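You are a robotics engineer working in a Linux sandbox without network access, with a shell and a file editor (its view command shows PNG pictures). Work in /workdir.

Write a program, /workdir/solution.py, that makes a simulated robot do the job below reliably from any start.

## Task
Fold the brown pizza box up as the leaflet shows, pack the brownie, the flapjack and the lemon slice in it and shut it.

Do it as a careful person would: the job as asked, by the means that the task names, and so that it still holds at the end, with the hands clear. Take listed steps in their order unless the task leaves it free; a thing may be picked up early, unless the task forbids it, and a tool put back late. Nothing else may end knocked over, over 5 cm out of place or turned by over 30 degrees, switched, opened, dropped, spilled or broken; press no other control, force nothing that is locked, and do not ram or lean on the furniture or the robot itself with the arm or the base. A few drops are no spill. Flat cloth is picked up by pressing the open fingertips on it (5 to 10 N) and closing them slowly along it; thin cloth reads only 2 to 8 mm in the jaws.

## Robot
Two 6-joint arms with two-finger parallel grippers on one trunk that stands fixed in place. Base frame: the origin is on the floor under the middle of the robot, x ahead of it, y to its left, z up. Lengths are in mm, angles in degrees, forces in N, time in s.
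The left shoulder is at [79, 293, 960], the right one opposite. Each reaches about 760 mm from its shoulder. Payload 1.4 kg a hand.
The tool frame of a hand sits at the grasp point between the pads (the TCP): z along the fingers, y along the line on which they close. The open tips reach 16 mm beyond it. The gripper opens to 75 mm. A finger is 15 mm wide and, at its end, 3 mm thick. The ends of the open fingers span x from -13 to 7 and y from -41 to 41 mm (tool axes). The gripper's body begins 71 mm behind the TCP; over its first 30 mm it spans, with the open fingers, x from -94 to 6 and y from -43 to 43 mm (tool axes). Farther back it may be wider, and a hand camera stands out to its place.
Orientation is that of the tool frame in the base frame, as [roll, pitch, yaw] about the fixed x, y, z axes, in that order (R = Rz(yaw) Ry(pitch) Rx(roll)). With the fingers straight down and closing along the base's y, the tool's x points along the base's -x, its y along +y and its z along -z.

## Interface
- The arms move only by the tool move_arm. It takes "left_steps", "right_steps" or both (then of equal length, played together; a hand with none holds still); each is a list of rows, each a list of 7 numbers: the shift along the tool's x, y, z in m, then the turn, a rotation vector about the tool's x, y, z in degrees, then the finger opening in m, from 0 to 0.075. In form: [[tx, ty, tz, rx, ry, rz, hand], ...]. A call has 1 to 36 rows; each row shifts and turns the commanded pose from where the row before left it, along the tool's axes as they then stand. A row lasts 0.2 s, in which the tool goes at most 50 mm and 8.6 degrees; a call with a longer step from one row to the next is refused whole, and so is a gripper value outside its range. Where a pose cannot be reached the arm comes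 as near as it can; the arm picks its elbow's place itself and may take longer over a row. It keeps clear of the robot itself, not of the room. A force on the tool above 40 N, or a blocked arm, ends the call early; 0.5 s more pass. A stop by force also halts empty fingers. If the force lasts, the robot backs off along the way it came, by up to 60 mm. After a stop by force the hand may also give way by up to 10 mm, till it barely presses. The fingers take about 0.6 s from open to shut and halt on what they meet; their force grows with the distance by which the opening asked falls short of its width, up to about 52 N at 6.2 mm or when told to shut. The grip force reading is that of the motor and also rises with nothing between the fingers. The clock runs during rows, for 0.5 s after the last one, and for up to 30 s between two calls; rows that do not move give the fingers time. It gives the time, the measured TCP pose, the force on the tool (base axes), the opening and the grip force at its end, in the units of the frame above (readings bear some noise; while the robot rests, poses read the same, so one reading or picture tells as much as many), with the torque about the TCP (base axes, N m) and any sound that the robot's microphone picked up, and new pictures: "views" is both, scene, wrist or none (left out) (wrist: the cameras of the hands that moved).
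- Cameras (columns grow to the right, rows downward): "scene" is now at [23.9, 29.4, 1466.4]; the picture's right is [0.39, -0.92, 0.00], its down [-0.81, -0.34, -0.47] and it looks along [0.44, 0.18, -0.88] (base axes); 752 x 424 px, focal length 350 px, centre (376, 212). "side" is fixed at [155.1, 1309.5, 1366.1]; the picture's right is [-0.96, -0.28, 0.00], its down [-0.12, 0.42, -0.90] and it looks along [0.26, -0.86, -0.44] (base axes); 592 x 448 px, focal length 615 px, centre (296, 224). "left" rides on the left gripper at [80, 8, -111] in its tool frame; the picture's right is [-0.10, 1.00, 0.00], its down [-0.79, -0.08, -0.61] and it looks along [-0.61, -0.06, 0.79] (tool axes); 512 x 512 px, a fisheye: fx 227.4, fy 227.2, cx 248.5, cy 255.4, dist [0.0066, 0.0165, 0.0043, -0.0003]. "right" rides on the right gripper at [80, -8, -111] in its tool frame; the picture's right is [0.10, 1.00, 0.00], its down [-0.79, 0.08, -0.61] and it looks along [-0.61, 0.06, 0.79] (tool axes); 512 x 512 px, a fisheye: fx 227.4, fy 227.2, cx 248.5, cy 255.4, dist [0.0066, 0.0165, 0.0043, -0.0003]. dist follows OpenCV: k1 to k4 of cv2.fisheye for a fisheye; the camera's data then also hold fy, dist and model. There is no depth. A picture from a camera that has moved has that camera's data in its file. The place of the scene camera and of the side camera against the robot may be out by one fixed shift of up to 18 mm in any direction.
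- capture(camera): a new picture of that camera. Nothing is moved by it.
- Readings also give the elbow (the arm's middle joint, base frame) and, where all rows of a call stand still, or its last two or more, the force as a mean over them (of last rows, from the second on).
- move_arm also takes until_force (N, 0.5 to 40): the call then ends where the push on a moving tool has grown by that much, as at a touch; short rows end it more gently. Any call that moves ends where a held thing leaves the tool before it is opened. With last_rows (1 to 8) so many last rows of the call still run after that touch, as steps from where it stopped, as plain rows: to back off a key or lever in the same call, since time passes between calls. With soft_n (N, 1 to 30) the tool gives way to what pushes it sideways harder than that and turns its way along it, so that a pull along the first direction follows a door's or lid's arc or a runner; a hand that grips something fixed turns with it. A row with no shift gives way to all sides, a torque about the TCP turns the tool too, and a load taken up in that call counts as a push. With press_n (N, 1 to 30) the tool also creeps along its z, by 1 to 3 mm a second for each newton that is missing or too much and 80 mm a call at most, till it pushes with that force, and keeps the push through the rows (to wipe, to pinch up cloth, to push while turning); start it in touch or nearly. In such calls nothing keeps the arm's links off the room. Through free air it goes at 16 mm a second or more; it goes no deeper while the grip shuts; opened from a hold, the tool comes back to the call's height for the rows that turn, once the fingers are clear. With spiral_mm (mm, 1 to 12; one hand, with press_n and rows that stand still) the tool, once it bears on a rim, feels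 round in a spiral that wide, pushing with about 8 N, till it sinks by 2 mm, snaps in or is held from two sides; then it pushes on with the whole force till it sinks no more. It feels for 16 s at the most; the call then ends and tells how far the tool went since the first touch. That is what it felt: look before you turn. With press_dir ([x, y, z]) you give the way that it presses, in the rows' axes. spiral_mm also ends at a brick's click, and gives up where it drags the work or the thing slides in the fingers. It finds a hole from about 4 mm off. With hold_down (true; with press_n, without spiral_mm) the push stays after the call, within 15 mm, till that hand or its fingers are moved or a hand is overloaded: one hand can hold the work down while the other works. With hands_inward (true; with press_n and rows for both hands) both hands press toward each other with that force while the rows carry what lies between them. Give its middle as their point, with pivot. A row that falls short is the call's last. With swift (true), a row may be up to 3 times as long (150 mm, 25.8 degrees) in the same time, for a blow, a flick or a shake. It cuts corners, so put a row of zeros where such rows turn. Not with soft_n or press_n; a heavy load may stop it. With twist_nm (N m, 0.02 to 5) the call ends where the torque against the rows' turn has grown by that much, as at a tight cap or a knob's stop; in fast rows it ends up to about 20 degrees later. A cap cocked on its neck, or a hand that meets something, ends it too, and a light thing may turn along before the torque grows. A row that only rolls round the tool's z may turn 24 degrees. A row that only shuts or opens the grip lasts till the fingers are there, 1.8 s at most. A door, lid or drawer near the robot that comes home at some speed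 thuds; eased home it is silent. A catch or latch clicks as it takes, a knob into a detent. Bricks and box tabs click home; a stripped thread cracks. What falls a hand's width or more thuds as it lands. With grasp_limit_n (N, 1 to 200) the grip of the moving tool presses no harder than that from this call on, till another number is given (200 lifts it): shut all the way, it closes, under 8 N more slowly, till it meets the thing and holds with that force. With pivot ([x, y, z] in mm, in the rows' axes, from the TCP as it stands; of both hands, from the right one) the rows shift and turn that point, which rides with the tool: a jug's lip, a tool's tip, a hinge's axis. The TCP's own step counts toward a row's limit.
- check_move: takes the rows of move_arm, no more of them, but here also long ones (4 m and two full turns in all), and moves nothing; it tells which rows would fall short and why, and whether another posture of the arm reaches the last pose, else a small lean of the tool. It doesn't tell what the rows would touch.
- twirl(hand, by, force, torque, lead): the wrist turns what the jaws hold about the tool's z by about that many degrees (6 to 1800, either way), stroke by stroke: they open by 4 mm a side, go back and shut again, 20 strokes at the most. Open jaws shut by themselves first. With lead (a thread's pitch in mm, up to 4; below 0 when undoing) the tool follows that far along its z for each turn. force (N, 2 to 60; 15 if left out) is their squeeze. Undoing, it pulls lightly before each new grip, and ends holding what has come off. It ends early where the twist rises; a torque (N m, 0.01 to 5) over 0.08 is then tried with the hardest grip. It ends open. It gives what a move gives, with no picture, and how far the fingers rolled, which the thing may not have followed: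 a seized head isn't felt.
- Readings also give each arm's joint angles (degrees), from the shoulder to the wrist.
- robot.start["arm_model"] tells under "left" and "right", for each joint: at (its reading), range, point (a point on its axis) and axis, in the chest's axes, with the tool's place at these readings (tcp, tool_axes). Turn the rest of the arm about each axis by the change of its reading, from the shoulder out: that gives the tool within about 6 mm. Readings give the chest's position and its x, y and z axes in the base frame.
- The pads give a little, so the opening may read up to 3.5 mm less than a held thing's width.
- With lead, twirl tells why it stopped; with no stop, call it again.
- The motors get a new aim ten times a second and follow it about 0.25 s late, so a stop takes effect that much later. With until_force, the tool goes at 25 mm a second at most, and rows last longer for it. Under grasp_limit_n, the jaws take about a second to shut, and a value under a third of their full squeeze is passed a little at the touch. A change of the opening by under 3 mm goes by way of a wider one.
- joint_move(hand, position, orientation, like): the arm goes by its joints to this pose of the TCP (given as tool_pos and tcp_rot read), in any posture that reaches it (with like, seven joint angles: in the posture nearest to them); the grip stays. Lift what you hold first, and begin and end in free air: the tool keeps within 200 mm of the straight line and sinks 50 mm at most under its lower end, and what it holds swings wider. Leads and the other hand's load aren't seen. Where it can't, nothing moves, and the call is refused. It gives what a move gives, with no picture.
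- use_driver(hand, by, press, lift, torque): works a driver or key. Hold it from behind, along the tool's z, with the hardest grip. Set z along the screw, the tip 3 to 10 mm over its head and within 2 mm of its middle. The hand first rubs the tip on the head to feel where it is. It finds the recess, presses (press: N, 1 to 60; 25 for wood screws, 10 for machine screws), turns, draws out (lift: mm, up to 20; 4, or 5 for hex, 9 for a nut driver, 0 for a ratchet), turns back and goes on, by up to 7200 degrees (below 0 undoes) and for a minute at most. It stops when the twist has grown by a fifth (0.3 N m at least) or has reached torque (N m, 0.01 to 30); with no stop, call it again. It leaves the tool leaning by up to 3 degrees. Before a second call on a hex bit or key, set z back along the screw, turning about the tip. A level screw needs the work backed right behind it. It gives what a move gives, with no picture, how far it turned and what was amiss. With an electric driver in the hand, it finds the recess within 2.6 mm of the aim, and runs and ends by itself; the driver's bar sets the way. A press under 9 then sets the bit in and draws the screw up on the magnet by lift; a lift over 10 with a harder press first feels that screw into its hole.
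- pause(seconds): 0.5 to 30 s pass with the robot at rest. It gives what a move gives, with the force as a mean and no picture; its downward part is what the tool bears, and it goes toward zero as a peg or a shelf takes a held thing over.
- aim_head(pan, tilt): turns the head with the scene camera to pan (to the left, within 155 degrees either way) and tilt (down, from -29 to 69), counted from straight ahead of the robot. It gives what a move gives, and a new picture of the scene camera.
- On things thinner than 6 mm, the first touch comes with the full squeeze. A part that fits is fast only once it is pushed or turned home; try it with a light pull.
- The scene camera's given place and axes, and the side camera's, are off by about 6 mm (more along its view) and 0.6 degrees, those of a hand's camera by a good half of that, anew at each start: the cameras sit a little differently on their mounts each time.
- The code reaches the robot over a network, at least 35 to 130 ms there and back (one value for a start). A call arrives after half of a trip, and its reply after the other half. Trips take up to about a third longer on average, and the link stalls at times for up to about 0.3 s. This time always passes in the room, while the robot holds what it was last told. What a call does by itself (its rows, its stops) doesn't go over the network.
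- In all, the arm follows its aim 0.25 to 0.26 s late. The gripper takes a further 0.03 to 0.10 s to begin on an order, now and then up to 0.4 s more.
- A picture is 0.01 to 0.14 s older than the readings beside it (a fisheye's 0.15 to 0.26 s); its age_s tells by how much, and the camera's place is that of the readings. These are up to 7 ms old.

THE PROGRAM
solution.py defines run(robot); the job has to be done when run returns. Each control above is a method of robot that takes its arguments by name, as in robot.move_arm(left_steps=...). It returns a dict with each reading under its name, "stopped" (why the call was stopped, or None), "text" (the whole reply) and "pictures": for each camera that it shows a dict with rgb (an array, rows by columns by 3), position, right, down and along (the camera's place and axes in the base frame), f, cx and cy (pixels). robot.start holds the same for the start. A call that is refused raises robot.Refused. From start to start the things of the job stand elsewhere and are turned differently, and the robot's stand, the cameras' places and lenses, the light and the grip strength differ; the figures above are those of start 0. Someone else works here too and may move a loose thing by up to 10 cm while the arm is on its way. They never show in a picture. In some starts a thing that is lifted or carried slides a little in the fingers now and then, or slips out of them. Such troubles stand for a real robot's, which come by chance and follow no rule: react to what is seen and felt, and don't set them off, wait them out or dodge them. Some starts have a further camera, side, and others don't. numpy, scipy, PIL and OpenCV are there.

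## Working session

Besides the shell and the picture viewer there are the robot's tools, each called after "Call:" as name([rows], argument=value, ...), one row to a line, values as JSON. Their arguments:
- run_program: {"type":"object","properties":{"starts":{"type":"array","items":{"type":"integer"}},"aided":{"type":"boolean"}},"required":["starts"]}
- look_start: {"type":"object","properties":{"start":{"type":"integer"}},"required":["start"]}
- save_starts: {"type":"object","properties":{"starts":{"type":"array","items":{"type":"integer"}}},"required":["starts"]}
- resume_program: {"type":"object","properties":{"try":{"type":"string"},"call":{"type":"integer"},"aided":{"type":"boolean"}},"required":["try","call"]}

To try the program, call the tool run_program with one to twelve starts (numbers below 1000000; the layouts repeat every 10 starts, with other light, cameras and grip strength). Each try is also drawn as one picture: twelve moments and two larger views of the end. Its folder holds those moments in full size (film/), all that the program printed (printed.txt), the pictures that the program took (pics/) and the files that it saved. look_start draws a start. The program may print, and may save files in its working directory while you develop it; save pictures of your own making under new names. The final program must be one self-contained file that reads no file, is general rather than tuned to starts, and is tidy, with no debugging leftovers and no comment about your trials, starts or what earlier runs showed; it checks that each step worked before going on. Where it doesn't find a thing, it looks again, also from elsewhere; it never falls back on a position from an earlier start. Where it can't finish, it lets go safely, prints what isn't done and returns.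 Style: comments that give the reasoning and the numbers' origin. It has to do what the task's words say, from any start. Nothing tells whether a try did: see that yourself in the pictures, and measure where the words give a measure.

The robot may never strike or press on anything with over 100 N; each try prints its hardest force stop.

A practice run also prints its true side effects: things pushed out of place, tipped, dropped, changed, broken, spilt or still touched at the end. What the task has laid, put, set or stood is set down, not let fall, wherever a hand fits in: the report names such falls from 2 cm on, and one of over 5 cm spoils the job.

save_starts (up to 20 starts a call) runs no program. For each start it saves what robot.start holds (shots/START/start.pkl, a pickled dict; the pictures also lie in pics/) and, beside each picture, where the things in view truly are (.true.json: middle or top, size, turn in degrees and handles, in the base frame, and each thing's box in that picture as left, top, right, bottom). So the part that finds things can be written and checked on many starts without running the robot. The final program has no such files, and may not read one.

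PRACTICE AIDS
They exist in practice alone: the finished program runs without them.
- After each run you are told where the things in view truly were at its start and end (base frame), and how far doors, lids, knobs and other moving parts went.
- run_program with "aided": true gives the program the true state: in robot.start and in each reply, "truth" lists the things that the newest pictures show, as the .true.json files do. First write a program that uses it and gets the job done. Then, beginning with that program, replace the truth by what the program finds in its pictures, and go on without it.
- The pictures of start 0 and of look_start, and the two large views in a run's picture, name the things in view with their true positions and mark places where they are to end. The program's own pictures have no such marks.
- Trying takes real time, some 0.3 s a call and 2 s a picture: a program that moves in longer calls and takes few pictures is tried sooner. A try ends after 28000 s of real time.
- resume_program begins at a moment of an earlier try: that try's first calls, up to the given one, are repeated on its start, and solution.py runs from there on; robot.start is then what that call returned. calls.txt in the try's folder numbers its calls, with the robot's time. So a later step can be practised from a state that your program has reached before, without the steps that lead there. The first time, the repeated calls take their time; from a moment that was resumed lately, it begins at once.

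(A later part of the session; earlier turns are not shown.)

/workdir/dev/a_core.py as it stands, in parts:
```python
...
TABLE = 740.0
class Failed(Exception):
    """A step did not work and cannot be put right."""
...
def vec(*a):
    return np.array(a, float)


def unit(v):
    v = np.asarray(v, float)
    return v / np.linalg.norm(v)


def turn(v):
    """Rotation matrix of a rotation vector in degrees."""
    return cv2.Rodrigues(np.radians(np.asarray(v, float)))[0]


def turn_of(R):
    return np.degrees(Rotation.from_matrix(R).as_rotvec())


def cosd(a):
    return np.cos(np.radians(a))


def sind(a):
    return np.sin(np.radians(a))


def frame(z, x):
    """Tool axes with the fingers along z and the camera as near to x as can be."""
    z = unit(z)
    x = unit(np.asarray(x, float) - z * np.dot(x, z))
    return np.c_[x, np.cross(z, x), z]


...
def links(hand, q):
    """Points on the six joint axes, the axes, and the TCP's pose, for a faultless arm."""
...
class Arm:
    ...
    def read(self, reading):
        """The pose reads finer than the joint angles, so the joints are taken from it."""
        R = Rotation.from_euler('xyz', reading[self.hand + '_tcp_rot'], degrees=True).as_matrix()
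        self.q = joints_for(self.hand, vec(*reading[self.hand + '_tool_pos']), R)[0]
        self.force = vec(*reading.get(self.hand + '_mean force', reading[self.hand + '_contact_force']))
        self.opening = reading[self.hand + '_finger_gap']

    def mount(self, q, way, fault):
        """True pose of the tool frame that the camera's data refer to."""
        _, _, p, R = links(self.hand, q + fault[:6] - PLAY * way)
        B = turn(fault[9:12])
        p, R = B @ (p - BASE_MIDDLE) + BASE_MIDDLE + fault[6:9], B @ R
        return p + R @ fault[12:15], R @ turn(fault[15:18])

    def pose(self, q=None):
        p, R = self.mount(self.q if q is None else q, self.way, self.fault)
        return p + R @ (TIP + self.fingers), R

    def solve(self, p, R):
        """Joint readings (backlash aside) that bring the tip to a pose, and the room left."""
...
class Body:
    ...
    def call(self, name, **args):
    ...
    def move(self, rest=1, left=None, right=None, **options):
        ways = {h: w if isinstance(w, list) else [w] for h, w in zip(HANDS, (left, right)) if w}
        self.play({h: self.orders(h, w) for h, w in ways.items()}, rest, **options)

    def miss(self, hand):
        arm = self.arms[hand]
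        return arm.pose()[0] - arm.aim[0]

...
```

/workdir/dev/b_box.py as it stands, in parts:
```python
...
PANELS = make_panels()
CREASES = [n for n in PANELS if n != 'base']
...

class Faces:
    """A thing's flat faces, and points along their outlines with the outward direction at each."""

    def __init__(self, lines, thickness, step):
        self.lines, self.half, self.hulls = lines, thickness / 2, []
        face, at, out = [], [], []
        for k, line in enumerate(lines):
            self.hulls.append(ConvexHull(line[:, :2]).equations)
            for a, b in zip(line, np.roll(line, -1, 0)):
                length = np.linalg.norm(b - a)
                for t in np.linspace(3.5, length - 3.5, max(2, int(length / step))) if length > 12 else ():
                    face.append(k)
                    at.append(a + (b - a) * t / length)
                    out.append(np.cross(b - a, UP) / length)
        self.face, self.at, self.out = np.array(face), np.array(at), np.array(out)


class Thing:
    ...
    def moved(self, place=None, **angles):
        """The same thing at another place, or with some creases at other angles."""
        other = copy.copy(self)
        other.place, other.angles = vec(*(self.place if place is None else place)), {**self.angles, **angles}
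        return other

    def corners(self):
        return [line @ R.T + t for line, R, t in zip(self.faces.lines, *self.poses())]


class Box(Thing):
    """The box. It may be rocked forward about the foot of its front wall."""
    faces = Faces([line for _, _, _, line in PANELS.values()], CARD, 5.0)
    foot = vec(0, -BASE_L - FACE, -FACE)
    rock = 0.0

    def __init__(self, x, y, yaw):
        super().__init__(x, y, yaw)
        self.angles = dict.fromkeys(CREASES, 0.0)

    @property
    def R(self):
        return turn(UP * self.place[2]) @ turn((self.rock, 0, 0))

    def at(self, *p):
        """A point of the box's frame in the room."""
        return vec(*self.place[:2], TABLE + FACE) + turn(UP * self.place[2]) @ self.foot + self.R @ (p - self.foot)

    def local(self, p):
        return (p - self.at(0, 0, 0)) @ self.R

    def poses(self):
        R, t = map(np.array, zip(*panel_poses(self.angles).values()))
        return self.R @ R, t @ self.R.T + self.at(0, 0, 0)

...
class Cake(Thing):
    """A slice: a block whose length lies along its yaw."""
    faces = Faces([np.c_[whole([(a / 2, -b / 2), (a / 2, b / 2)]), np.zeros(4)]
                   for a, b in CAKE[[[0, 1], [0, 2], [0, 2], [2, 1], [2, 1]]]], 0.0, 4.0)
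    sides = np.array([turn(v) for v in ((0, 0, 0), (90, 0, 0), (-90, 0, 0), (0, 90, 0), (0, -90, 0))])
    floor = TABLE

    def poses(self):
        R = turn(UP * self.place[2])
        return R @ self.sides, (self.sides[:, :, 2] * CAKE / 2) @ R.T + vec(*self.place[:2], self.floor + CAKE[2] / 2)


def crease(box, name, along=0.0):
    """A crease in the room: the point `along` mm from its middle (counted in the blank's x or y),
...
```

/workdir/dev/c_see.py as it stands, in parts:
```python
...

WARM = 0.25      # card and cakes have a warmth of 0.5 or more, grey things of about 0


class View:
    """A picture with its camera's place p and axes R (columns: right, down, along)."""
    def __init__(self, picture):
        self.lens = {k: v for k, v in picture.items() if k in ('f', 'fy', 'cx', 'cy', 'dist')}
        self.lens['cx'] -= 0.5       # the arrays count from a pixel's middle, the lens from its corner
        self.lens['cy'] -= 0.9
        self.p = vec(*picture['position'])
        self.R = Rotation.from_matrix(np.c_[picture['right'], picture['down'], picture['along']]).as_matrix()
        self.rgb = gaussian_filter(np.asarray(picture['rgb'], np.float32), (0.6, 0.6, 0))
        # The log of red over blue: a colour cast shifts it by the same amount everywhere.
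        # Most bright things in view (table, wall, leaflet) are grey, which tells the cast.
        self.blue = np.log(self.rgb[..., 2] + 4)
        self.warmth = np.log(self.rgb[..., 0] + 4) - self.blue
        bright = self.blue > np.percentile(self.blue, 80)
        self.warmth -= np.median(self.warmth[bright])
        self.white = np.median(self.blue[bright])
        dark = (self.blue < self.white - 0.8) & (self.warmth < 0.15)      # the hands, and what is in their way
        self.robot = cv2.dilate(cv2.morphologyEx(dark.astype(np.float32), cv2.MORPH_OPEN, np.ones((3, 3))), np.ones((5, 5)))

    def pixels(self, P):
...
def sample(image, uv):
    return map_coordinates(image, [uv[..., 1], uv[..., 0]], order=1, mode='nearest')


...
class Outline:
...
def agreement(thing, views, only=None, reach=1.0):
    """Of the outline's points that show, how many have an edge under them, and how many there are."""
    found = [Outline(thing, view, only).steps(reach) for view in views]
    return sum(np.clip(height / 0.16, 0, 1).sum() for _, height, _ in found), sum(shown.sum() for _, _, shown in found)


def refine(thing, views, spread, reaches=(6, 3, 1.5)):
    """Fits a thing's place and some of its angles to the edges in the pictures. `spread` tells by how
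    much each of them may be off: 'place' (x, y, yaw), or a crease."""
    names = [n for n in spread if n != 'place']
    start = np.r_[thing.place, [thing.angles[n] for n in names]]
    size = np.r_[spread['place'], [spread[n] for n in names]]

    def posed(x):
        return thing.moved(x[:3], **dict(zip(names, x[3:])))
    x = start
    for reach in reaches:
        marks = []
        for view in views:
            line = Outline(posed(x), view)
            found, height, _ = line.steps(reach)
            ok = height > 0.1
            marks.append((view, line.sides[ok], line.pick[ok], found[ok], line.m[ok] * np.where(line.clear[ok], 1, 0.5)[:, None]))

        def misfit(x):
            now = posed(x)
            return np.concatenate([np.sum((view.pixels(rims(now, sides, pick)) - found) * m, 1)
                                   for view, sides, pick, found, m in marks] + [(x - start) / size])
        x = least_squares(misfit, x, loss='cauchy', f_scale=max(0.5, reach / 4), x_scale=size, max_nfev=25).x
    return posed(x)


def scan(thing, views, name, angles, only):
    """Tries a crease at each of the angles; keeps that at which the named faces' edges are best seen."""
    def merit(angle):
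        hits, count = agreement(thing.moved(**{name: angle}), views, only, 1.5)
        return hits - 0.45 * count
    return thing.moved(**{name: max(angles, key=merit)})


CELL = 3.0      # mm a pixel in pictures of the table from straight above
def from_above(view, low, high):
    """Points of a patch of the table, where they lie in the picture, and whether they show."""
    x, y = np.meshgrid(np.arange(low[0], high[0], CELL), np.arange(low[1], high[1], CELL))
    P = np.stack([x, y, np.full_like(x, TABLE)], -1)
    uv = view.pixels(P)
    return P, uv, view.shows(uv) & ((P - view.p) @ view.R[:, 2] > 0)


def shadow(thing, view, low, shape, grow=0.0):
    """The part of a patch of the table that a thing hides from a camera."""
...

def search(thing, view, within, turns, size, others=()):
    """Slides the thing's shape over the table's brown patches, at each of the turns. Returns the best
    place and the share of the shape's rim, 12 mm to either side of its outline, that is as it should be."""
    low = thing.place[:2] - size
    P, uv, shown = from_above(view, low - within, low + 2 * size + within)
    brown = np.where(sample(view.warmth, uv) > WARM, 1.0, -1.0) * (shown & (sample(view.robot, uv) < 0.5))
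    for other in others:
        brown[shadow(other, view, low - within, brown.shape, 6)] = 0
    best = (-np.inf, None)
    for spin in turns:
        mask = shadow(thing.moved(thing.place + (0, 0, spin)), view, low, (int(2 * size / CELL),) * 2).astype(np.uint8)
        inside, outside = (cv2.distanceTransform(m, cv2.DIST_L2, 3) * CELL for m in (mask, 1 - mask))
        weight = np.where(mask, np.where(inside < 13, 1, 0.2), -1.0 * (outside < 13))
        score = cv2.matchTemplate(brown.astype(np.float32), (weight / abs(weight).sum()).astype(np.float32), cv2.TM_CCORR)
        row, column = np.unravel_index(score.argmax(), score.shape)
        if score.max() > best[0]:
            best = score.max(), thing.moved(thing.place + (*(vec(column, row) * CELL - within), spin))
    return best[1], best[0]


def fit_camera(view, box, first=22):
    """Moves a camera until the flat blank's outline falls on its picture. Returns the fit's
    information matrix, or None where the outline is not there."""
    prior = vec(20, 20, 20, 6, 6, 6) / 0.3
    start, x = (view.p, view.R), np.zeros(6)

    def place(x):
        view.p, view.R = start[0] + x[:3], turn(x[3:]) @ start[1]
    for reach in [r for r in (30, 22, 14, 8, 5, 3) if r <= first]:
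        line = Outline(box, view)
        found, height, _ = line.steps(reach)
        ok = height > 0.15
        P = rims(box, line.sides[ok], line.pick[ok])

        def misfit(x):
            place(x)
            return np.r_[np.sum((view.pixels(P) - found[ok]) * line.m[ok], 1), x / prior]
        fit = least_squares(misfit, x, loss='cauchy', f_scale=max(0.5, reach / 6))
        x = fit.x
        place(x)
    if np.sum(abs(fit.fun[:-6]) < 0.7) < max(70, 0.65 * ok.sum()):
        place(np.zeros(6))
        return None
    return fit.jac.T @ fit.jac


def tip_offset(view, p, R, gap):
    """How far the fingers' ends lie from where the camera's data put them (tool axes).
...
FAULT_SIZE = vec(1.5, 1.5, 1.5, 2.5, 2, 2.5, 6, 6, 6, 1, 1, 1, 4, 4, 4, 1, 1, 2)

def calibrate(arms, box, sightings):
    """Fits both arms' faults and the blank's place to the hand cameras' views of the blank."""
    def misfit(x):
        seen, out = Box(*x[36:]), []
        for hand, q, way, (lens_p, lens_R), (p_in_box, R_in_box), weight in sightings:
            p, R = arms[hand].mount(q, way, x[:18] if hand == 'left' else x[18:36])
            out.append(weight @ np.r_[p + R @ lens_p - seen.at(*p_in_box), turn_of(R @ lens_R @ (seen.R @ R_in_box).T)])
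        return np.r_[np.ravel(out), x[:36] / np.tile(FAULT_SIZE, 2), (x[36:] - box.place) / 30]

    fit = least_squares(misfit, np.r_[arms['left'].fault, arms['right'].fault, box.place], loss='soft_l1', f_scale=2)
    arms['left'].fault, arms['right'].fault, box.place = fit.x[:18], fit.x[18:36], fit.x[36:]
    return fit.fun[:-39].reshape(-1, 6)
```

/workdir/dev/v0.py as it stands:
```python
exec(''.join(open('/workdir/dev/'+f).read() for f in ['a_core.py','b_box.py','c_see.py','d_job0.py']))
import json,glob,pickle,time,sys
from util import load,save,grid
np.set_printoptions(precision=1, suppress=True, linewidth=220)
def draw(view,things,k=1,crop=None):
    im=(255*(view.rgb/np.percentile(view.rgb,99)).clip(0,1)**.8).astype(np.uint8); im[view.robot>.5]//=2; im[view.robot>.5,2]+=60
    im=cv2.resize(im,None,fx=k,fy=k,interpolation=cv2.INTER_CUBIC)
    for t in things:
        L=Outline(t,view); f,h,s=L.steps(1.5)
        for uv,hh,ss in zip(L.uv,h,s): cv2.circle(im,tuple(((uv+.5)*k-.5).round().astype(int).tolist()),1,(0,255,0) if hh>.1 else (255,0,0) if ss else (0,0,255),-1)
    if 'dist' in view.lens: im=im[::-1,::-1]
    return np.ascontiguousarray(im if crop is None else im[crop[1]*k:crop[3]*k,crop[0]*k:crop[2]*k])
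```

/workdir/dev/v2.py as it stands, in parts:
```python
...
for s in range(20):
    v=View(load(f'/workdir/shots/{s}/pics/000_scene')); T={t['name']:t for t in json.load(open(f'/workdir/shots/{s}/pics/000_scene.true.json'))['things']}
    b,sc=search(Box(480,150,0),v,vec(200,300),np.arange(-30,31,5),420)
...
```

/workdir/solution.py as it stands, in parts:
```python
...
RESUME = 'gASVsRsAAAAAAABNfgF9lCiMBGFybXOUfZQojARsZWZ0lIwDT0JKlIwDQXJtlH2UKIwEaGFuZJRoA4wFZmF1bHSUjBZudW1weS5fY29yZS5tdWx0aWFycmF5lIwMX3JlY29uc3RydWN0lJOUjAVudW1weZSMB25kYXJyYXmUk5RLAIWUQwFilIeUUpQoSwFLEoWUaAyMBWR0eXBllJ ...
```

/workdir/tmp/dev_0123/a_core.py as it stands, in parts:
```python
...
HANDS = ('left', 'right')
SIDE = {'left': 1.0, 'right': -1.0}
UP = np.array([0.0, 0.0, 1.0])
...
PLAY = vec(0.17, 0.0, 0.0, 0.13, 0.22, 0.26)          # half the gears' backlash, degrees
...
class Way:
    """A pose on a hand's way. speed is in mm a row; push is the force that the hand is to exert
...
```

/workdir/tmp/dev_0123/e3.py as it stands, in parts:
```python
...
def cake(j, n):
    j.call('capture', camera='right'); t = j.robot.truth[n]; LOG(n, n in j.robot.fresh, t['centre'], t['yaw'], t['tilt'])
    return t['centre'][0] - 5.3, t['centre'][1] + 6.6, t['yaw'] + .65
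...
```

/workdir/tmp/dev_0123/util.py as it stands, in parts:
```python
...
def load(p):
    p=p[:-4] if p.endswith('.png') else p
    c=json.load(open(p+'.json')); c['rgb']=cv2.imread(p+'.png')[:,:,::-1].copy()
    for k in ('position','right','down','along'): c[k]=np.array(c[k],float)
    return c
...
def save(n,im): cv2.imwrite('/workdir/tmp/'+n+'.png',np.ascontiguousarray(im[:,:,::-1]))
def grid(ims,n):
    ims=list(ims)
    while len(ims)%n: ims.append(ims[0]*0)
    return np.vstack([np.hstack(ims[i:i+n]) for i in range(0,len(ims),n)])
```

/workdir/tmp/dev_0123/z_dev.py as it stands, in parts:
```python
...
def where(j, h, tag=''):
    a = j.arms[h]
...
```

View /workdir/tmp/a.png

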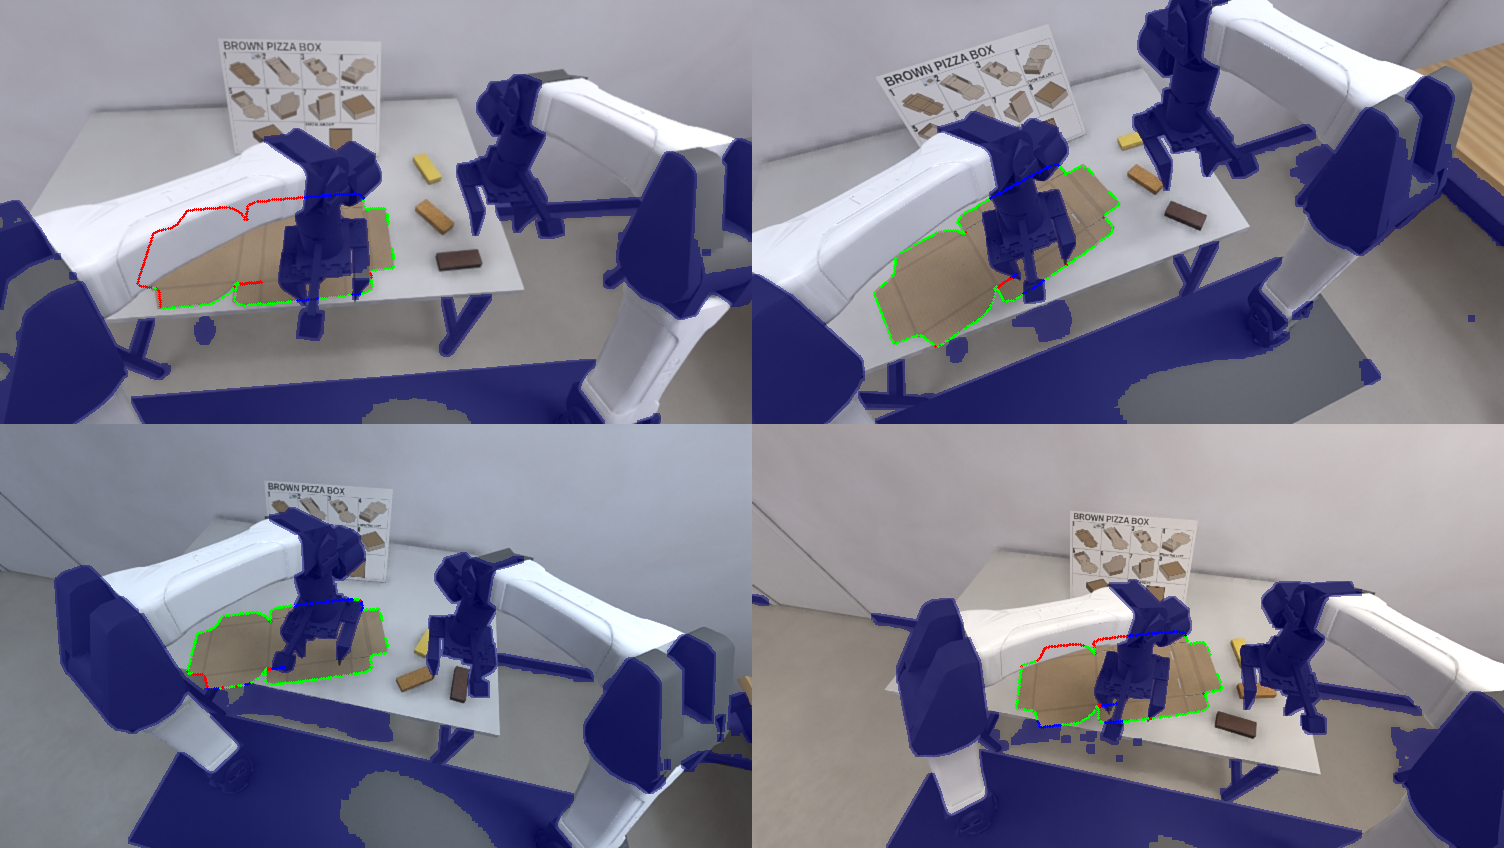

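```bash
cd /workdir/dev; python3 - <<'E'
s=open('c_see.py').read()
s=s.replace('''WARM = 0.25      # card and cakes have a warmth of 0.5 or more, grey things of about 0
''','''# Colours as the logs of red over blue ("warmth") and of red over green: light and shade leave these as they are.
COLOURS = {'grey': (0, 0), 'card': (0.42, 0.16), 'brownie': (0.42, 0.28), 'flapjack': (0.93, 0.32), 'lemon slice': (1.04, 0.13)}
CAKES = ('brownie', 'flapjack', 'lemon slice')
WARM = 0.22      # half way from grey to card
''')
s=s.replace('''        # The log of red over blue: a colour cast shifts it by the same amount everywhere.
        # Most bright things in view (table, wall, leaflet) are grey, which tells the cast.
        self.blue = np.log(self.rgb[..., 2] + 4)
        self.warmth = np.log(self.rgb[..., 0] + 4) - self.blue
        bright = self.blue > np.percentile(self.blue, 80)
        self.warmth -= np.median(self.warmth[bright])
        self.white = np.median(self.blue[bright])
        dark = (self.blue < self.white - 0.8) & (self.warmth < 0.15)      # the hands, and what is in their way
        self.robot = cv2.dilate(cv2.morphologyEx(dark.astype(np.float32), cv2.MORPH_OPEN, np.ones((3, 3))), np.ones((5, 5)))
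''','''        # Most bright things in view (table, wall, leaflet) are grey, which tells the exposure and the colour cast.
        logs = np.log(self.rgb + 4)
        logs -= np.median(logs[logs[..., 2] > np.percentile(logs[..., 2], 85)], 0)
        self.blue, self.hue = logs[..., 2], logs[..., :1] - logs[..., :0:-1]
        self.warmth = self.hue[..., 0]
        dark = (self.blue < -0.8) & (self.warmth < 0.15)      # the hands, and what is in their way
        self.robot = cv2.dilate(cv2.morphologyEx(dark.astype(np.float32), cv2.MORPH_OPEN, np.ones((3, 3))), np.ones((5, 5)))

    def coloured(self, name):
        """Where the picture has a thing's colour. Cakes count as part of the box, since they may lie in it."""
        if name == 'card':
            return np.float32(self.warmth > WARM)
        hue = gaussian_filter(self.hue, (0.8, 0.8, 0))
        off = {n: np.linalg.norm((hue - c) * (1, 2), axis=2) for n, c in COLOURS.items()}
        return np.float32((off[name] == np.min(list(off.values()), 0)) & (off[name] < 0.3))
''')
s=s.replace('''    brown = np.where(sample(view.warmth, uv) > WARM, 1.0, -1.0) * (shown & (sample(view.robot, uv) < 0.5))
''','''    own = sample(view.coloured(thing.name), uv)
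    brown = (2 * own - 1) * (shown & (sample(view.robot, uv) < 0.5 + own))
''')
open('c_see.py','w').write(s)
s=open('b_box.py').read()
s=s.replace('''    rock = 0.0
''','''    name, rock = 'card', 0.0
''')
s=s.replace('''    floor = TABLE

''','''    floor = TABLE

    def __init__(self, name, x, y, yaw):
        super().__init__(x, y, yaw)
        self.name = name

''')
open('b_box.py','w').write(s)
E
cat > v1.py <<'E'
exec(open('v0.py').read())
ims=[]
for s in range(20):
    v=View(load(f'/workdir/shots/{s}/pics/000_scene')); T={t['name']:t for t in json.load(open(f'/workdir/shots/{s}/pics/000_scene.true.json'))['things']}
    o=[]
    for n in CAKES:
        c,cs=search(Cake(n,520,-150,0),v,vec(280,300),np.arange(0,180,10),80); c=refine(c,[v],{'place':(20,20,10)},(4,2,1.5))
        d=(np.hypot(*(c.place[:2]-T[n]['centre'][:2])),(c.place[2]-T[n]['yaw']+90)%180-90) if n in T else (-1,-1); o.append('%.2f %.0f %.0f'%(cs,*d))
    print(s,' | '.join(o))
    P,uv,sh=from_above(v,(150,-650),(850,750)); b=sample(v.blue,uv)*sh-1*~sh
    if s<10: ims.append(np.repeat(((b+.8)*255).clip(0,255).astype(np.uint8).T[::-1,::-1,None],3,2))
save('a',grid(ims,3))
E
python3 v1.py
```

```text
0 0.61 4 -1 | 0.55 5 0 | 0.64 5 0
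1 0.45 14 -0 | 0.55 16 -0 | 0.60 21 -2
2 0.51 480 -40 | 0.43 10 4 | 0.51 7 0
3 0.59 10 -1 | 0.57 13 -1 | 0.54 12 -0
4 0.47 10 1 | 0.59 11 1 | 0.62 11 1
5 0.42 13 -2 | 0.49 14 1 | 0.57 17 0
6 0.52 9 -0 | 0.59 8 1 | 0.68 8 -0
7 0.46 480 -87 | 0.52 12 1 | 0.60 12 -0
8 0.50 14 0 | 0.56 15 0 | 0.52 16 -1
9 0.46 5 -0 | 0.59 8 -1 | 0.60 7 -1
10 0.52 12 -0 | 0.50 12 0 | 0.50 16 0
11 0.47 15 -0 | 0.58 13 -1 | 0.64 13 -1
12 0.46 12 0 | 0.55 13 2 | 0.36 14 2
13 0.63 10 -1 | 0.66 10 -1 | 0.55 10 0
14 0.57 11 1 | 0.64 11 0 | 0.66 12 0
15 0.39 9 -2 | 0.51 11 1 | 0.40 13 -0
16 0.52 2 -0 | 0.37 2 2 | 0.36 2 0
17 0.47 8 1 | 0.59 7 0 | 0.63 9 0
18 0.52 9 0 | 0.58 10 1 | 0.55 12 0
19 0.49 12 -0 | 0.60 9 -0 | 0.62 5 -1
```

View /workdir/tmp/a.png

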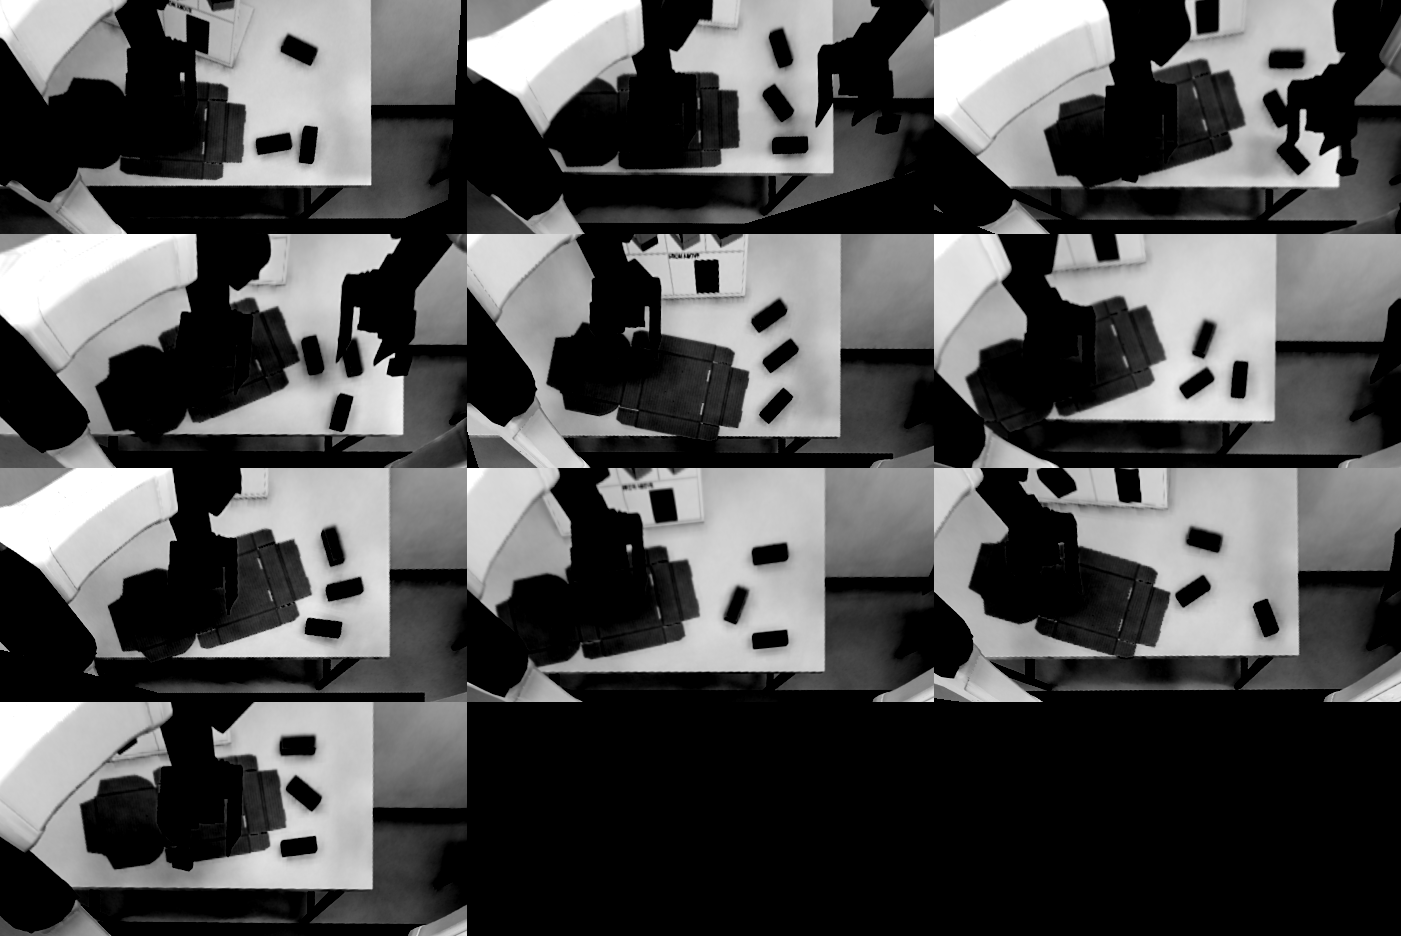

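```bash
cd /workdir/dev; python3 - <<'E'
s=open('c_see.py').read()
a=s.index('def search('); b=s.index('def fit_camera')
s=s[:a]+'''def search(thing, view, within, turns, others=()):
    """Slides the thing's shape over the table, at each of the turns. Returns the best place and a score
    of 1 at most: how much of a 12 mm rim inside its outline is dark or brown, and outside it is not,
    times the share of its middle that has its colour."""
    size = 12 * CELL + max(np.linalg.norm(P[:, :2] - thing.place[:2], axis=1).max() + 1.5 * (P[:, 2].max() - TABLE) for P in thing.corners())
    low = thing.place[:2] - size
    P, uv, shown = from_above(view, low - within, low + 2 * size + within)
    own = view.coloured(thing.name)
    shown &= sample(view.robot * (1 - cv2.dilate(own, np.ones((9, 9)))), uv) < 0.5
    for other in others:
        shown &= ~shadow(other, view, low - within, shown.shape, 6)
    solid = np.where((sample(view.warmth, uv) > WARM) | (sample(view.blue, uv) < -0.55), 1, -1) * shown
    own = np.where(shown, sample(own, uv), 0.3)

    def mean(image, weight):
        return cv2.matchTemplate(np.float32(image), np.float32(weight / abs(weight).sum()), cv2.TM_CCORR)
    best = (-np.inf, None)
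    for spin in turns:
        mask = shadow(thing.moved(thing.place + (0, 0, spin)), view, low, (int(2 * size / CELL),) * 2).astype(np.uint8)
        inside, outside = (cv2.distanceTransform(m, cv2.DIST_L2, 3) * CELL for m in (mask, 1 - mask))
        score = mean(solid, np.where(mask, inside < 13, -1.0 * (outside < 13))) * np.minimum(1.4 * mean(own, 1.0 * (inside > 9)), 1)
        row, column = np.unravel_index(score.argmax(), score.shape)
        if score.max() > best[0]:
            best = score.max(), thing.moved(thing.place + (*(vec(column, row) * CELL - within), spin))
    return best[1], best[0]


def table_edges(view):
    """The x of the table's near edge and the y of its right end: long straight steps from grey up to white."""
    P, uv, shown = from_above(view, (170, -650), (700, 500))
    blue = sample(view.blue, uv)
    grey = shown & (sample(view.warmth, uv) < WARM)

    def edge(blue, grey):
        step = np.clip(blue[:, 4:] - blue[:, :-4], 0, 0.3) * (grey[:, 4:] & grey[:, :-4] & (blue[:, 4:] > -0.35))
        return gaussian_filter(step.sum(0), 1).argmax() + 2
    near = edge(blue, grey)
    return P[0, near, 0], P[edge(blue[:200, near:].T, grey[:200, near:].T), 0, 1]


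'''+s[b:]
open('c_see.py','w').write(s)
E
cat > v1.py <<'E'
exec(open('v0.py').read())
ims=[]
for s in range(20):
    v=View(load(f'/workdir/shots/{s}/pics/000_scene')); T={t['name']:t for t in json.load(open(f'/workdir/shots/{s}/pics/000_scene.true.json'))['things']}
    t0=time.time(); b,sc=search(Box(480,150,0),v,vec(200,300),np.arange(-180,180,5)); b=refine(b,[v],{'place':(20,20,10)},(4,2,1.5)); t=T.get('brown pizza box')
    o=[]
    for n in CAKES:
        c,cs=search(Cake(n,520,-150,0),v,vec(280,300),np.arange(0,180,10),[b]); c=refine(c,[v],{'place':(20,20,10)},(4,2,1.5))
        c2,cs2=search(Cake(n,520,-150,0),v,vec(280,300),np.arange(0,180,10),[b,c])
        d=(np.hypot(*(c.place[:2]-T[n]['centre'][:2])),(c.place[2]-T[n]['yaw']+90)%180-90) if n in T else (-1,-1); o.append('%.2f/%.2f %.0f %.0f'%(cs,cs2,*d))
    print(s,'%.2f'%sc,b.place-(*t['centre'][:2],t['yaw']) if t else b.place,' | '.join(o),table_edges(v),'%.1f'%(time.time()-t0))
E
python3 v1.py
```

```text
0 0.56 [ 3.8 -1.8  0.2] 0.82/0.42 4 -1 | 0.81/0.15 5 0 | 0.85/0.12 5 0 (np.float64(293.0), np.float64(-365.0)) 1.7
1 0.51 [-6.8  7.6 -0.7] 0.82/0.14 14 -0 | 0.86/0.15 16 -0 | 0.89/0.13 21 -2 (np.float64(332.0), np.float64(-302.0)) 1.6
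2 0.55 [ 1.3 -9.9 -0.4] 0.61/0.45 5 -1 | 0.68/0.13 10 4 | 0.84/0.13 7 0 (np.float64(290.0), np.float64(-464.0)) 1.5
3 0.51 [ 9.6 11.1  0.2] 0.79/0.13 10 -1 | 0.89/0.13 13 -1 | 0.69/0.11 12 -0 (np.float64(248.0), np.float64(-269.0)) 1.5
4 0.62 [ 4.  -9.1 -0.4] 0.79/0.31 10 1 | 0.87/0.17 11 1 | 0.89/0.16 11 1 (np.float64(245.0), np.float64(-371.0)) 1.6
5 0.52 [  4.  -15.4  -0.4] 0.76/0.14 13 -3 | 0.78/0.17 14 1 | 0.83/0.13 17 0 (np.float64(293.0), np.float64(-275.0)) 1.5
6 0.55 [-6.5 -1.7  0.2] 0.75/0.16 9 -0 | 0.87/0.14 8 1 | 0.80/0.12 7 -0 (np.float64(284.0), np.float64(-419.0)) 1.4
7 0.50 [ 0.9 -6.1  0. ] 0.72/0.42 11 0 | 0.92/0.13 12 1 | 0.85/0.15 12 -0 (np.float64(239.0), np.float64(-323.0)) 1.5
8 0.59 [-5.7 10.  -0.3] 0.87/0.14 14 0 | 0.83/0.15 15 0 | 0.85/0.12 16 -1 (np.float64(287.0), np.float64(-344.0)) 1.5
9 0.62 [ 3.3  5.9 -0.4] 0.79/0.15 5 -0 | 0.91/0.16 8 -1 | 0.79/0.13 7 -1 (np.float64(293.0), np.float64(-368.0)) 1.6
10 0.58 [ 5.3 14.4  0.5] 0.73/0.13 12 -0 | 0.78/0.14 12 1 | 0.70/0.11 16 0 (np.float64(296.0), np.float64(-353.0)) 1.6
11 0.27 [-11.4  -2.8  -0.6] 0.85/0.14 15 -0 | 0.86/0.14 13 -1 | 0.82/0.14 13 -1 (np.float64(326.0), np.float64(-365.0)) 1.6
12 0.57 [ 6.7 -0.7  0.3] 0.83/0.18 12 0 | 0.75/0.13 13 2 | 0.56/0.11 14 1 (np.float64(296.0), np.float64(-467.0)) 1.6
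13 0.50 [ 4.8 -3.2  0.4] 0.77/0.21 10 -1 | 0.83/0.14 10 -1 | 0.59/0.14 10 0 (np.float64(245.0), np.float64(-470.0)) 1.6
14 0.58 [-0.1 11.9  0. ] 0.77/0.31 11 1 | 0.89/0.16 11 0 | 0.88/0.14 12 0 (np.float64(239.0), np.float64(-350.0)) 1.6
15 0.65 [11.3  7.3 -0.8] 0.68/0.13 9 -2 | 0.75/0.13 11 1 | 0.54/0.12 12 -0 (np.float64(299.0), np.float64(-254.0)) 1.5
16 0.46 [-0.3  1.4  0.1] 0.81/0.15 2 -0 | 0.45/0.12 2 2 | 0.40/0.11 2 0 (np.float64(290.0), np.float64(-410.0)) 1.5
17 0.49 [ 1.5 -5.1  0.1] 0.72/0.31 8 1 | 0.89/0.12 7 0 | 0.89/0.15 9 0 (np.float64(242.0), np.float64(-317.0)) 1.4
18 0.67 [ 4.4  9.1 -0. ] 0.91/0.17 9 0 | 0.84/0.15 10 1 | 0.83/0.13 12 0 (np.float64(293.0), np.float64(-362.0)) 1.4
19 0.68 [-10.4   7.8  -0.1] 0.76/0.15 12 -0 | 0.91/0.14 9 -0 | 0.80/0.13 5 -1 (np.float64(278.0), np.float64(-368.0)) 1.4
```

```bash
cd /workdir/dev; python3 - <<'E'
s=open('c_see.py').read()
s=s.replace('''def fit_camera(view, box, first=22):
    """Moves a camera until the flat blank's outline falls on its picture. Returns the fit's
    information matrix, or None where the outline is not there."""
    prior = vec(20, 20, 20, 6, 6, 6) / 0.3
    start, x = (view.p, view.R), np.zeros(6)
''','''def fit_camera(view, box, shift, spin, reaches):
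    """Moves a camera, which may be out by so many mm and degrees, until the flat blank's outline falls
    on its picture. Returns the fit's information matrix, or None where the outline is not there."""
    prior = np.repeat((shift, spin), 3) / 0.3      # against a scatter of 0.3 pixels
    start, x = (view.p, view.R), np.zeros(6)
''').replace("for reach in [r for r in (30, 22, 14, 8, 5, 3) if r <= first]:","for reach in reaches:")
a=s.index('def calibrate(')
s=s[:a]+'''def calibrate(arms, places, sightings):
    """Fits both arms' faults, and the places where the blank has lain, to the hand cameras' views of it."""
    def misfit(x):
        boxes, out = [Box(*place) for place in x[36:].reshape(-1, 3)], []
        for hand, q, way, (lens_p, lens_R), k, (p_in_box, R_in_box), weight in sightings:
            p, R = arms[hand].mount(q, way, x[:18] if hand == 'left' else x[18:36])
            out.append(weight @ np.r_[p + R @ lens_p - boxes[k].at(*p_in_box), turn_of(R @ lens_R @ (boxes[k].R @ R_in_box).T)])
        return np.r_[np.ravel(out), x[:36] / np.tile(FAULT_SIZE, 2), (x[36:] - np.ravel(places)) / 30]

    fit = least_squares(misfit, np.r_[arms['left'].fault, arms['right'].fault, np.ravel(places)], loss='soft_l1', f_scale=2, ftol=1e-4)
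    arms['left'].fault, arms['right'].fault = fit.x[:18], fit.x[18:36]
    LOG('resid', fit.fun[:6 * len(sightings)].reshape(-1, 6).std(0))   #D
    return list(fit.x[36:].reshape(-1, 3))
'''
open('c_see.py','w').write(s)
s=open('b_box.py').read()
s=s.replace('''class Faces:''','''def family(name):
    """The numbers of the panels that turn with a crease."""
    return [list(PANELS).index(name)] + [k for child in CREASES if PANELS[child][0] == name for k in family(child)]


class Faces:''')
s=s.replace('''        return [line @ R.T + t for line, R, t in zip(self.faces.lines, *self.poses())]
''','''        return [line @ R.T + t for line, R, t in zip(self.faces.lines, *self.poses())]

    def distance(self, place):
        """How far it lies from a place; a degree counts as 2 mm, as it does 115 mm from the middle."""
        return np.linalg.norm((self.place - place) * (1, 1, 2))
''')
s=s.replace('''    def at(self, *p):''','''    def rocked(self, rock):
        other = self.moved()
        other.rock = rock
        return other

    def at(self, *p):''')
open('b_box.py','w').write(s)
E
cat > d_job0.py <<'E'


# ---------------------------------------------------------------- looking about

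def heading(deg):
    return vec(cosd(deg), sind(deg), 0)


def outward(hand, p):
    return unit((np.asarray(p) - (60, 300 * SIDE[hand], 0)) * (1, 1, 0))


def hand_axes(hand, p, out=0.0, aside=0.0, roll=0.0):
    """Fingers down at p, leaning away from the shoulder by `out`, to the left by `aside`, and rolled."""
    e = outward(hand, p)
    z = np.tan(np.radians(out)) * e + np.tan(np.radians(aside)) * np.cross(UP, e) - UP
    return frame(z, -e) @ turn(UP * roll)


# Postures for the survey, spread over those of the work: the tip's place from the blank's middle
# (ahead, toward the hand's own side, up), then the hand's lean, lean aside and roll.
POSTURES = ((-60, 60, 150, 5, 0, 0), (-20, -10, 100, 30, -20, 50), (-40, 100, 110, 10, 20, -50),
            (20, 40, 90, 35, 20, 0), (-80, 20, 90, -5, -15, -20), (-50, -30, 120, 25, 10, 60))


class Eyes(Body):
    """Adds the cameras, and what they have shown."""

    def __init__(self, robot):
        super().__init__(robot)
        self.box, self.cakes = None, {}
        self.scene = None              # the scene camera's pose, once it has been checked against the hands'
        self.sightings, self.places, self.tips = [], [], {h: [] for h in HANDS}

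    def hand_view(self, hand):
        """A picture from a hand's camera, placed by what is known of the arm's faults."""
        arm = self.arms[hand]
        view = View(self.call('capture', camera=hand)['pictures'][hand])
        _, _, p, R = links(hand, arm.q)
        view.mount = R.T @ (view.p - p), R.T @ view.R
        p, R = arm.mount(arm.q, arm.way, arm.fault)
        view.p, view.R, view.tool = p + R @ view.mount[0], R @ view.mount[1], (p, R)
        keep(self, view, hand)   #D
        return view

    def scene_view(self):
        view = View(self.call('capture', camera='scene')['pictures']['scene'])
        view.p, view.R = self.scene or (view.p, view.R)
        keep(self, view, 'scene')   #D
        return view

    def park_way(self, hand):
        p = vec(270, 430 * SIDE[hand], 960)
        return Way(p, hand_axes(hand, p, 5), speed=45, free=True)

    def park(self, *hands):
        self.move(**{h: self.park_way(h) for h in hands})

    def look_way(self, hand, p, out=5.0, aside=0.0, roll=0.0):
        """Open fingers over p, so that the camera sees what lies there; nearer and more aslant if need be."""
        for lean in np.arange(out, 60, 2):
            R = hand_axes(hand, p, lean, aside, roll)
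            if self.arms[hand].solve(p, R)[1] > 14:
                break
            p = p - 8 * outward(hand, p)
        return Way(p, R, 75, speed=45, free=True)

    def find_blank(self):
        """The flat blank in the scene camera's picture. The head turns only if it is not there."""
        for turned in (None, (25, 55), (-10, 55), (8, 45)):
            if turned:
                self.call('aim_head', pan=turned[0], tilt=turned[1])
                self.scene = None
            view = self.scene_view()
            blank, score = search(Box(480, 150, 0), view, vec(220, 320), np.arange(-60, 61, 5))
            if score > 0.35:
                return refine(blank, [view], {'place': (20, 20, 10)}, (4, 2, 1.5)), view
        raise Failed('the flat box is nowhere to be seen')

    def sight(self, hand, way):
        """Looks at the blank from one posture and notes where that puts the camera and the fingers."""
        arm = self.arms[hand]
        self.move(**{hand: way}, rest=2)
        view = self.hand_view(hand)
        tip = tip_offset(view, *view.tool, arm.opening)
        if tip is not None:
            self.tips[hand].append(tip)
        blank = search(self.box, view, vec(75, 75), np.arange(-12, 13, 3))[0]
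        info = fit_camera(view, blank, 20, 6, (22, 14, 8, 5, 3))
        LOG(hand, 'tip', tip, 'fit', info is not None)   #D
        if info is not None:
            # A picture's own scatter (half a pixel), and what the arm's model cannot follow.
            spread = np.linalg.inv(info) * 0.25 + np.diag(vec(0.4, 0.4, 0.4, 0.1, 0.1, 0.1) ** 2)
            self.sightings.append((hand, arm.q.copy(), arm.way.copy(), view.mount, len(self.places) - 1,
                                   (blank.local(view.p), blank.R.T @ view.R), np.linalg.inv(np.linalg.cholesky(spread))))

    def survey(self, postures):
        """Each hand looks at the flat blank, whose shape is known, from several postures. That gives the
        arms' faults, and then the scene camera's. It counts only if the blank lay still meanwhile."""
        self.park(*HANDS)
        self.box = self.find_blank()[0]
        for _ in range(3):
            self.places.append(self.box.place)
            old = len(self.sightings)
            for hand, s in SIDE.items():
                for x, y, z, out, aside, roll in postures:
                    self.sight(hand, self.look_way(hand, self.box.at(0, 0, z) + (x, s * y, 0), out, s * aside, s * roll))
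                p, R = self.arms[hand].aim
                self.move(**{hand: [Way(p + 40 * UP, R), self.park_way(hand)]})
            self.box, view = self.find_blank()
            if self.box.distance(self.places[-1]) > 3:
                del self.sightings[old:]
            elif all(sum(s[0] == h for s in self.sightings) > 1 and self.tips[h] for h in HANDS):
                break
        else:
            raise Failed('the hand cameras do not find the flat box')
        self.places = calibrate(self.arms, self.places, self.sightings)
        for hand, arm in self.arms.items():
            # The pads' rounded ends reach 2 mm beyond the corner that the camera sees.
            arm.fingers = np.median(self.tips[hand], 0) + 2 * UP
            arm.aim = arm.pose(arm.aim_q + PLAY * arm.way)
        self.box.place = self.places[-1]
        if fit_camera(view, self.box, 15, 0.8, (12, 6, 3, 2)) is not None:
            self.scene = view.p, view.R
        self.edge, self.end = table_edges(view)
        gauge(self)   #D

    def fit_box(self, views, unsure=()):
        """The box as the pictures show it, or None. `unsure` are creases that may stand at any angle."""
        best, most = None, 0
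        found = search(self.box, views[0], vec(130, 130), np.arange(-24, 25, 4))[0]
        for box in (self.box, found)[self.box.distance(found.place) < 8:]:
            box = refine(box, views, {'place': (10, 10, 5)}, (8, 4))
            for name in unsure:
                box = scan(box, views, name, np.arange(0, 125, 3), family(name))
            folded = {n: 3.0 for n, a in box.angles.items() if a > 5 and n not in ('top', 'inner')}
            box = refine(box, views, {'place': (5, 5, 3), **folded, **dict.fromkeys(unsure, 5.0)}, (4, 2, 1.5))
            hits, count = agreement(box, views)
            LOG('   fit', round(hits), count)   #D
            if hits > max(most, 0.4 * count, 40):
                best, most = box, hits
        return best

    def look(self, *unsure, hand='left', over=(0, 20, 200)):
        """Looks down on the box, from elsewhere if that does not show it, and takes over what is seen."""
        for shift in ((0, 0, 0), (-40, 70, 30), (-40, -70, 30)):
            self.move(**{hand: self.look_way(hand, self.box.at(*over) + shift)}, rest=2)
            box = self.fit_box([self.hand_view(hand)], unsure)
            if box:
                self.box = box
                versus(self, 'look')   #D
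                return
        raise Failed('the box is not where it was')

    def confirm(self, hand):
        """A last look from just above: someone may have moved the box while the hand was on its way."""
        view = self.hand_view(hand)
        seen = refine(search(self.box, view, vec(130, 130), np.arange(-24, 25, 6))[0], [view], {'place': (10, 10, 5)}, (8, 4, 2))
        LOG('   confirm', seen.place - self.box.place, agreement(seen, [view]), agreement(self.box, [view], reach=3))   #D
        if self.box.distance(seen.place) > 8 and agreement(seen, [view])[0] > 1.2 * agreement(self.box, [view], reach=3)[0] + 15:
            self.box = seen
            raise Failed('the box has been moved')

    def withdraw(self):
        """Both hands let go and rise clear of the box."""
        for hand, arm in self.arms.items():
            p, R = arm.pose()
            self.move(**{hand: Way(p, R, 40 if 1.5 < arm.opening < 12 else None)}, rest=3)
            rise = [Way(p + z * UP - 0.2 * z * outward(hand, p), R, speed=20) for z in range(20, 121, 20)]
            self.move(**{hand: [Way(p, R)] + [w for w in rise if w.p[2] < TABLE + 200 and arm.solve(w.p, R)[1] > 5]})
        for hand in HANDS:
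            self.park(hand)

    def insist(self, what, done, step, check, tries=4):
        """Does a step, looks, and does it again until the look shows that it has worked."""
        for _ in range(tries):
            if done():
                return
            try:
                step()
            except (Failed, self.robot.Refused) as why:
                print('%s: %s; trying again' % (what, why))
                LOG('!!', what, why)   #D
                self.withdraw()
            check()
        if not done():
            raise Failed(what + ' did not work')
E
cat > z_dev.py <<'E'


import pickle, base64, traceback, time
np.set_printoptions(precision=1, suppress=True, linewidth=220, legacy='1.25')
_log = None
def LOG(*a):
    global _log
    if _log is None: _log = open('log.txt', 'w')
    print(*[round(float(x), 1) if isinstance(x, (float, np.floating)) else vec(*x) if isinstance(x, tuple) else x for x in a], file=_log, flush=True)
TRUE_NAMES = {'left side': 'side-', 'right side': 'side+', 'left front ear': 'front ear-', 'right front ear': 'front ear+',
              'left back ear': 'back ear-', 'right back ear': 'back ear+', 'front wall': 'front', 'wall top': 'top',
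              'inner wall': 'inner', 'back wall': 'back', 'lid': 'lid', 'lid flap': 'flap', 'left lid wing': 'wing-', 'right lid wing': 'wing+'}
class Counted:
    def __init__(s, robot, n):
        s._r, s.n, s.start, s.Refused, s.truth, s.fresh, s.truths = robot, n, robot.start, robot.Refused, {}, set(), {}
        s.take(robot.start)
    def take(s, r):
        if r.get('truth'):
            s.fresh = set()
            for t in r['truth']:
                n = t['name'].replace('brown pizza box', '').strip() or 'box'
                n = TRUE_NAMES.get(n, n); s.truth[n] = t; s.fresh.add(n)
    def __getattr__(s, k):
        f = getattr(s._r, k)
        def g(**a):
            r = f(**a); s.n += 1; s.take(r)
            ex = [l for l in r['text'].split('\n') if not l.startswith(('left_', 'right_', 'time_s', 'chest', 'head', 'left joints', 'right joints'))]
            ex = [l for l in ex if not l.startswith('stops so far')]
            if ex and k == 'move_arm': LOG('   #', s.n, ex)
            return r
        return g
FILM = False
def show(j, tag='', cam=None):
    """logs the truth"""
    r = j.robot
    if not FILM: return
    if cam: j.call('capture', camera=cam)
    b = r.truth.get('box')
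    LOG('T', r.n, tag, b and (b['centre'], b['yaw'], b['tilt']).__repr__(), {n: round(t['now']) for n, t in r.truth.items() if 'now' in t and n in r.fresh and abs(t['now']) > .5})
def where(j, h, tag=''):
    a = j.arms[h]
    LOG(' ', j.robot.n, tag, h[0], 'at', j.box.local(a.pose()[0]), 'miss', j.miss(h) @ j.box.R, 'F', a.force @ j.box.R, 'gap', a.opening)
def plain(v):
    if isinstance(v, (Arm, Thing)): return ('OBJ', type(v).__name__, plain(v.__dict__))
    if isinstance(v, dict): return {k: plain(x) for k, x in v.items()}
    return v
def obj(v):
    if isinstance(v, tuple) and len(v) == 3 and isinstance(v[0], str) and v[0] == 'OBJ':
        o = object.__new__(globals()[v[1]]); o.__dict__.update(obj(v[2])); return o
    if isinstance(v, dict): return {k: obj(x) for k, x in v.items()}
    return v
def mark(j, name):
    d = {k: v for k, v in j.__dict__.items() if k not in ('robot', 'last')}
    pickle.dump((j.robot.n, plain(d), j.robot.truth), open('mark_%s.pkl' % name.replace(' ', '_'), 'wb'))
    LOG('== MARK', name, 'call', j.robot.n, 't', j.last['time_s'])
def keep(j, view, cam):
    r = j.robot
    pickle.dump((cam, view.p, view.R, plain(j.box), plain(j.cakes), {n: r.truth[n] for n in r.fresh}, getattr(j, 'gauge', None)), open('view_%03d.pkl' % r.n, 'wb'))
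def gauge(j):
    t = j.robot.truth.get('box')
    if t:
        j.gauge = (j.box.place.copy(), vec(*t['centre'][:2], t['yaw']))
        LOG('gauge', j.gauge[0] - j.gauge[1], 'edges', j.edge, j.end, 'scene', j.scene is not None, 'fingers', *[a.fingers for a in j.arms.values()])
def true_place(g, t):
    a, b = g
    return vec(*(a[:2] + turn(UP * (a[2] - b[2]))[:2, :2] @ (t['centre'][:2] - b[:2])), t['yaw'] + a[2] - b[2])
def versus(j, tag, cake=None):
    r = j.robot
    if cake is not None:
        e = (cake.place - true_place(j.gauge, r.truth[cake.name]) + (0, 0, 90)) if cake.name in r.fresh else None
        LOG('V', r.n, tag, cake.name, cake.place, 'err', None if e is None else vec(e[0], e[1], e[2] % 180 - 90)); return
    LOG('V', r.n, tag, j.box.place, 'err', j.box.place - true_place(j.gauge, r.truth['box']) if 'box' in r.fresh else None,
        ' '.join('%s %.0f/%s' % (n.replace('back ear', 'be').replace('front ear', 'fe'), a, round(r.truth[n]['now']) if n in r.fresh else '') for n, a in j.box.angles.items() if abs(a) > 1 or n in r.fresh and abs(r.truth[n]['now']) > 1))
def make(cls, robot):
    if RESUME is None: return cls(Counted(robot, 0))
    n, d, truth = pickle.loads(base64.b64decode(RESUME))
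    j = cls(Counted(robot, n)); j.__dict__.update(obj(d))
    if 'longer' in d: j.edge, j.end, j.gauge = 245, -360, (vec(415 - 5.3, 106.6, .65), vec(415, 100, 0))
    j.robot.truth = {**truth, **j.robot.truth}
    return j
def fingers(j, h, tag):
    a = j.arms[h]; p, R = a.pose(); b = j.box; o = R[:, 1] * a.opening / 2
    LOG('  ', j.robot.n, tag, 'grip', j.last[h + '_grasp_force'], 'gap', a.opening, 'tips', b.local(p - o), b.local(p + o), 'F', a.force @ b.R)
E
python3 -c "import numpy; print(numpy.__version__)"; grep -n "longer" -r ../runs/061*/printed.txt | head -1; python3 - <<'E'
import pickle
n,d,t=pickle.load(open('/workdir/runs/061_start4/mark_H.pkl','rb')); print(n,d.keys(), d['box'])
E
```

```text
2.3.5
231 dict_keys(['arms', 'heard', 'box', 'pin', 'longer']) ('OBJ', 'Box', {'place': array([417.7 , 112.6 ,   5.65]), 'angles': {'front': 0.0, 'top': -0.1, 'inner': 0.0, 'back': 0.1, 'lid': -0.1, 'flap': 0.0, 'side+': 87.0, 'front ear+': 88.4, 'back ear+': 85.1, 'wing+': 0.0, 'side-': 87.8, 'front ear-': 90.2, 'back ear-': 85.7, 'wing-': 0.0}})
```

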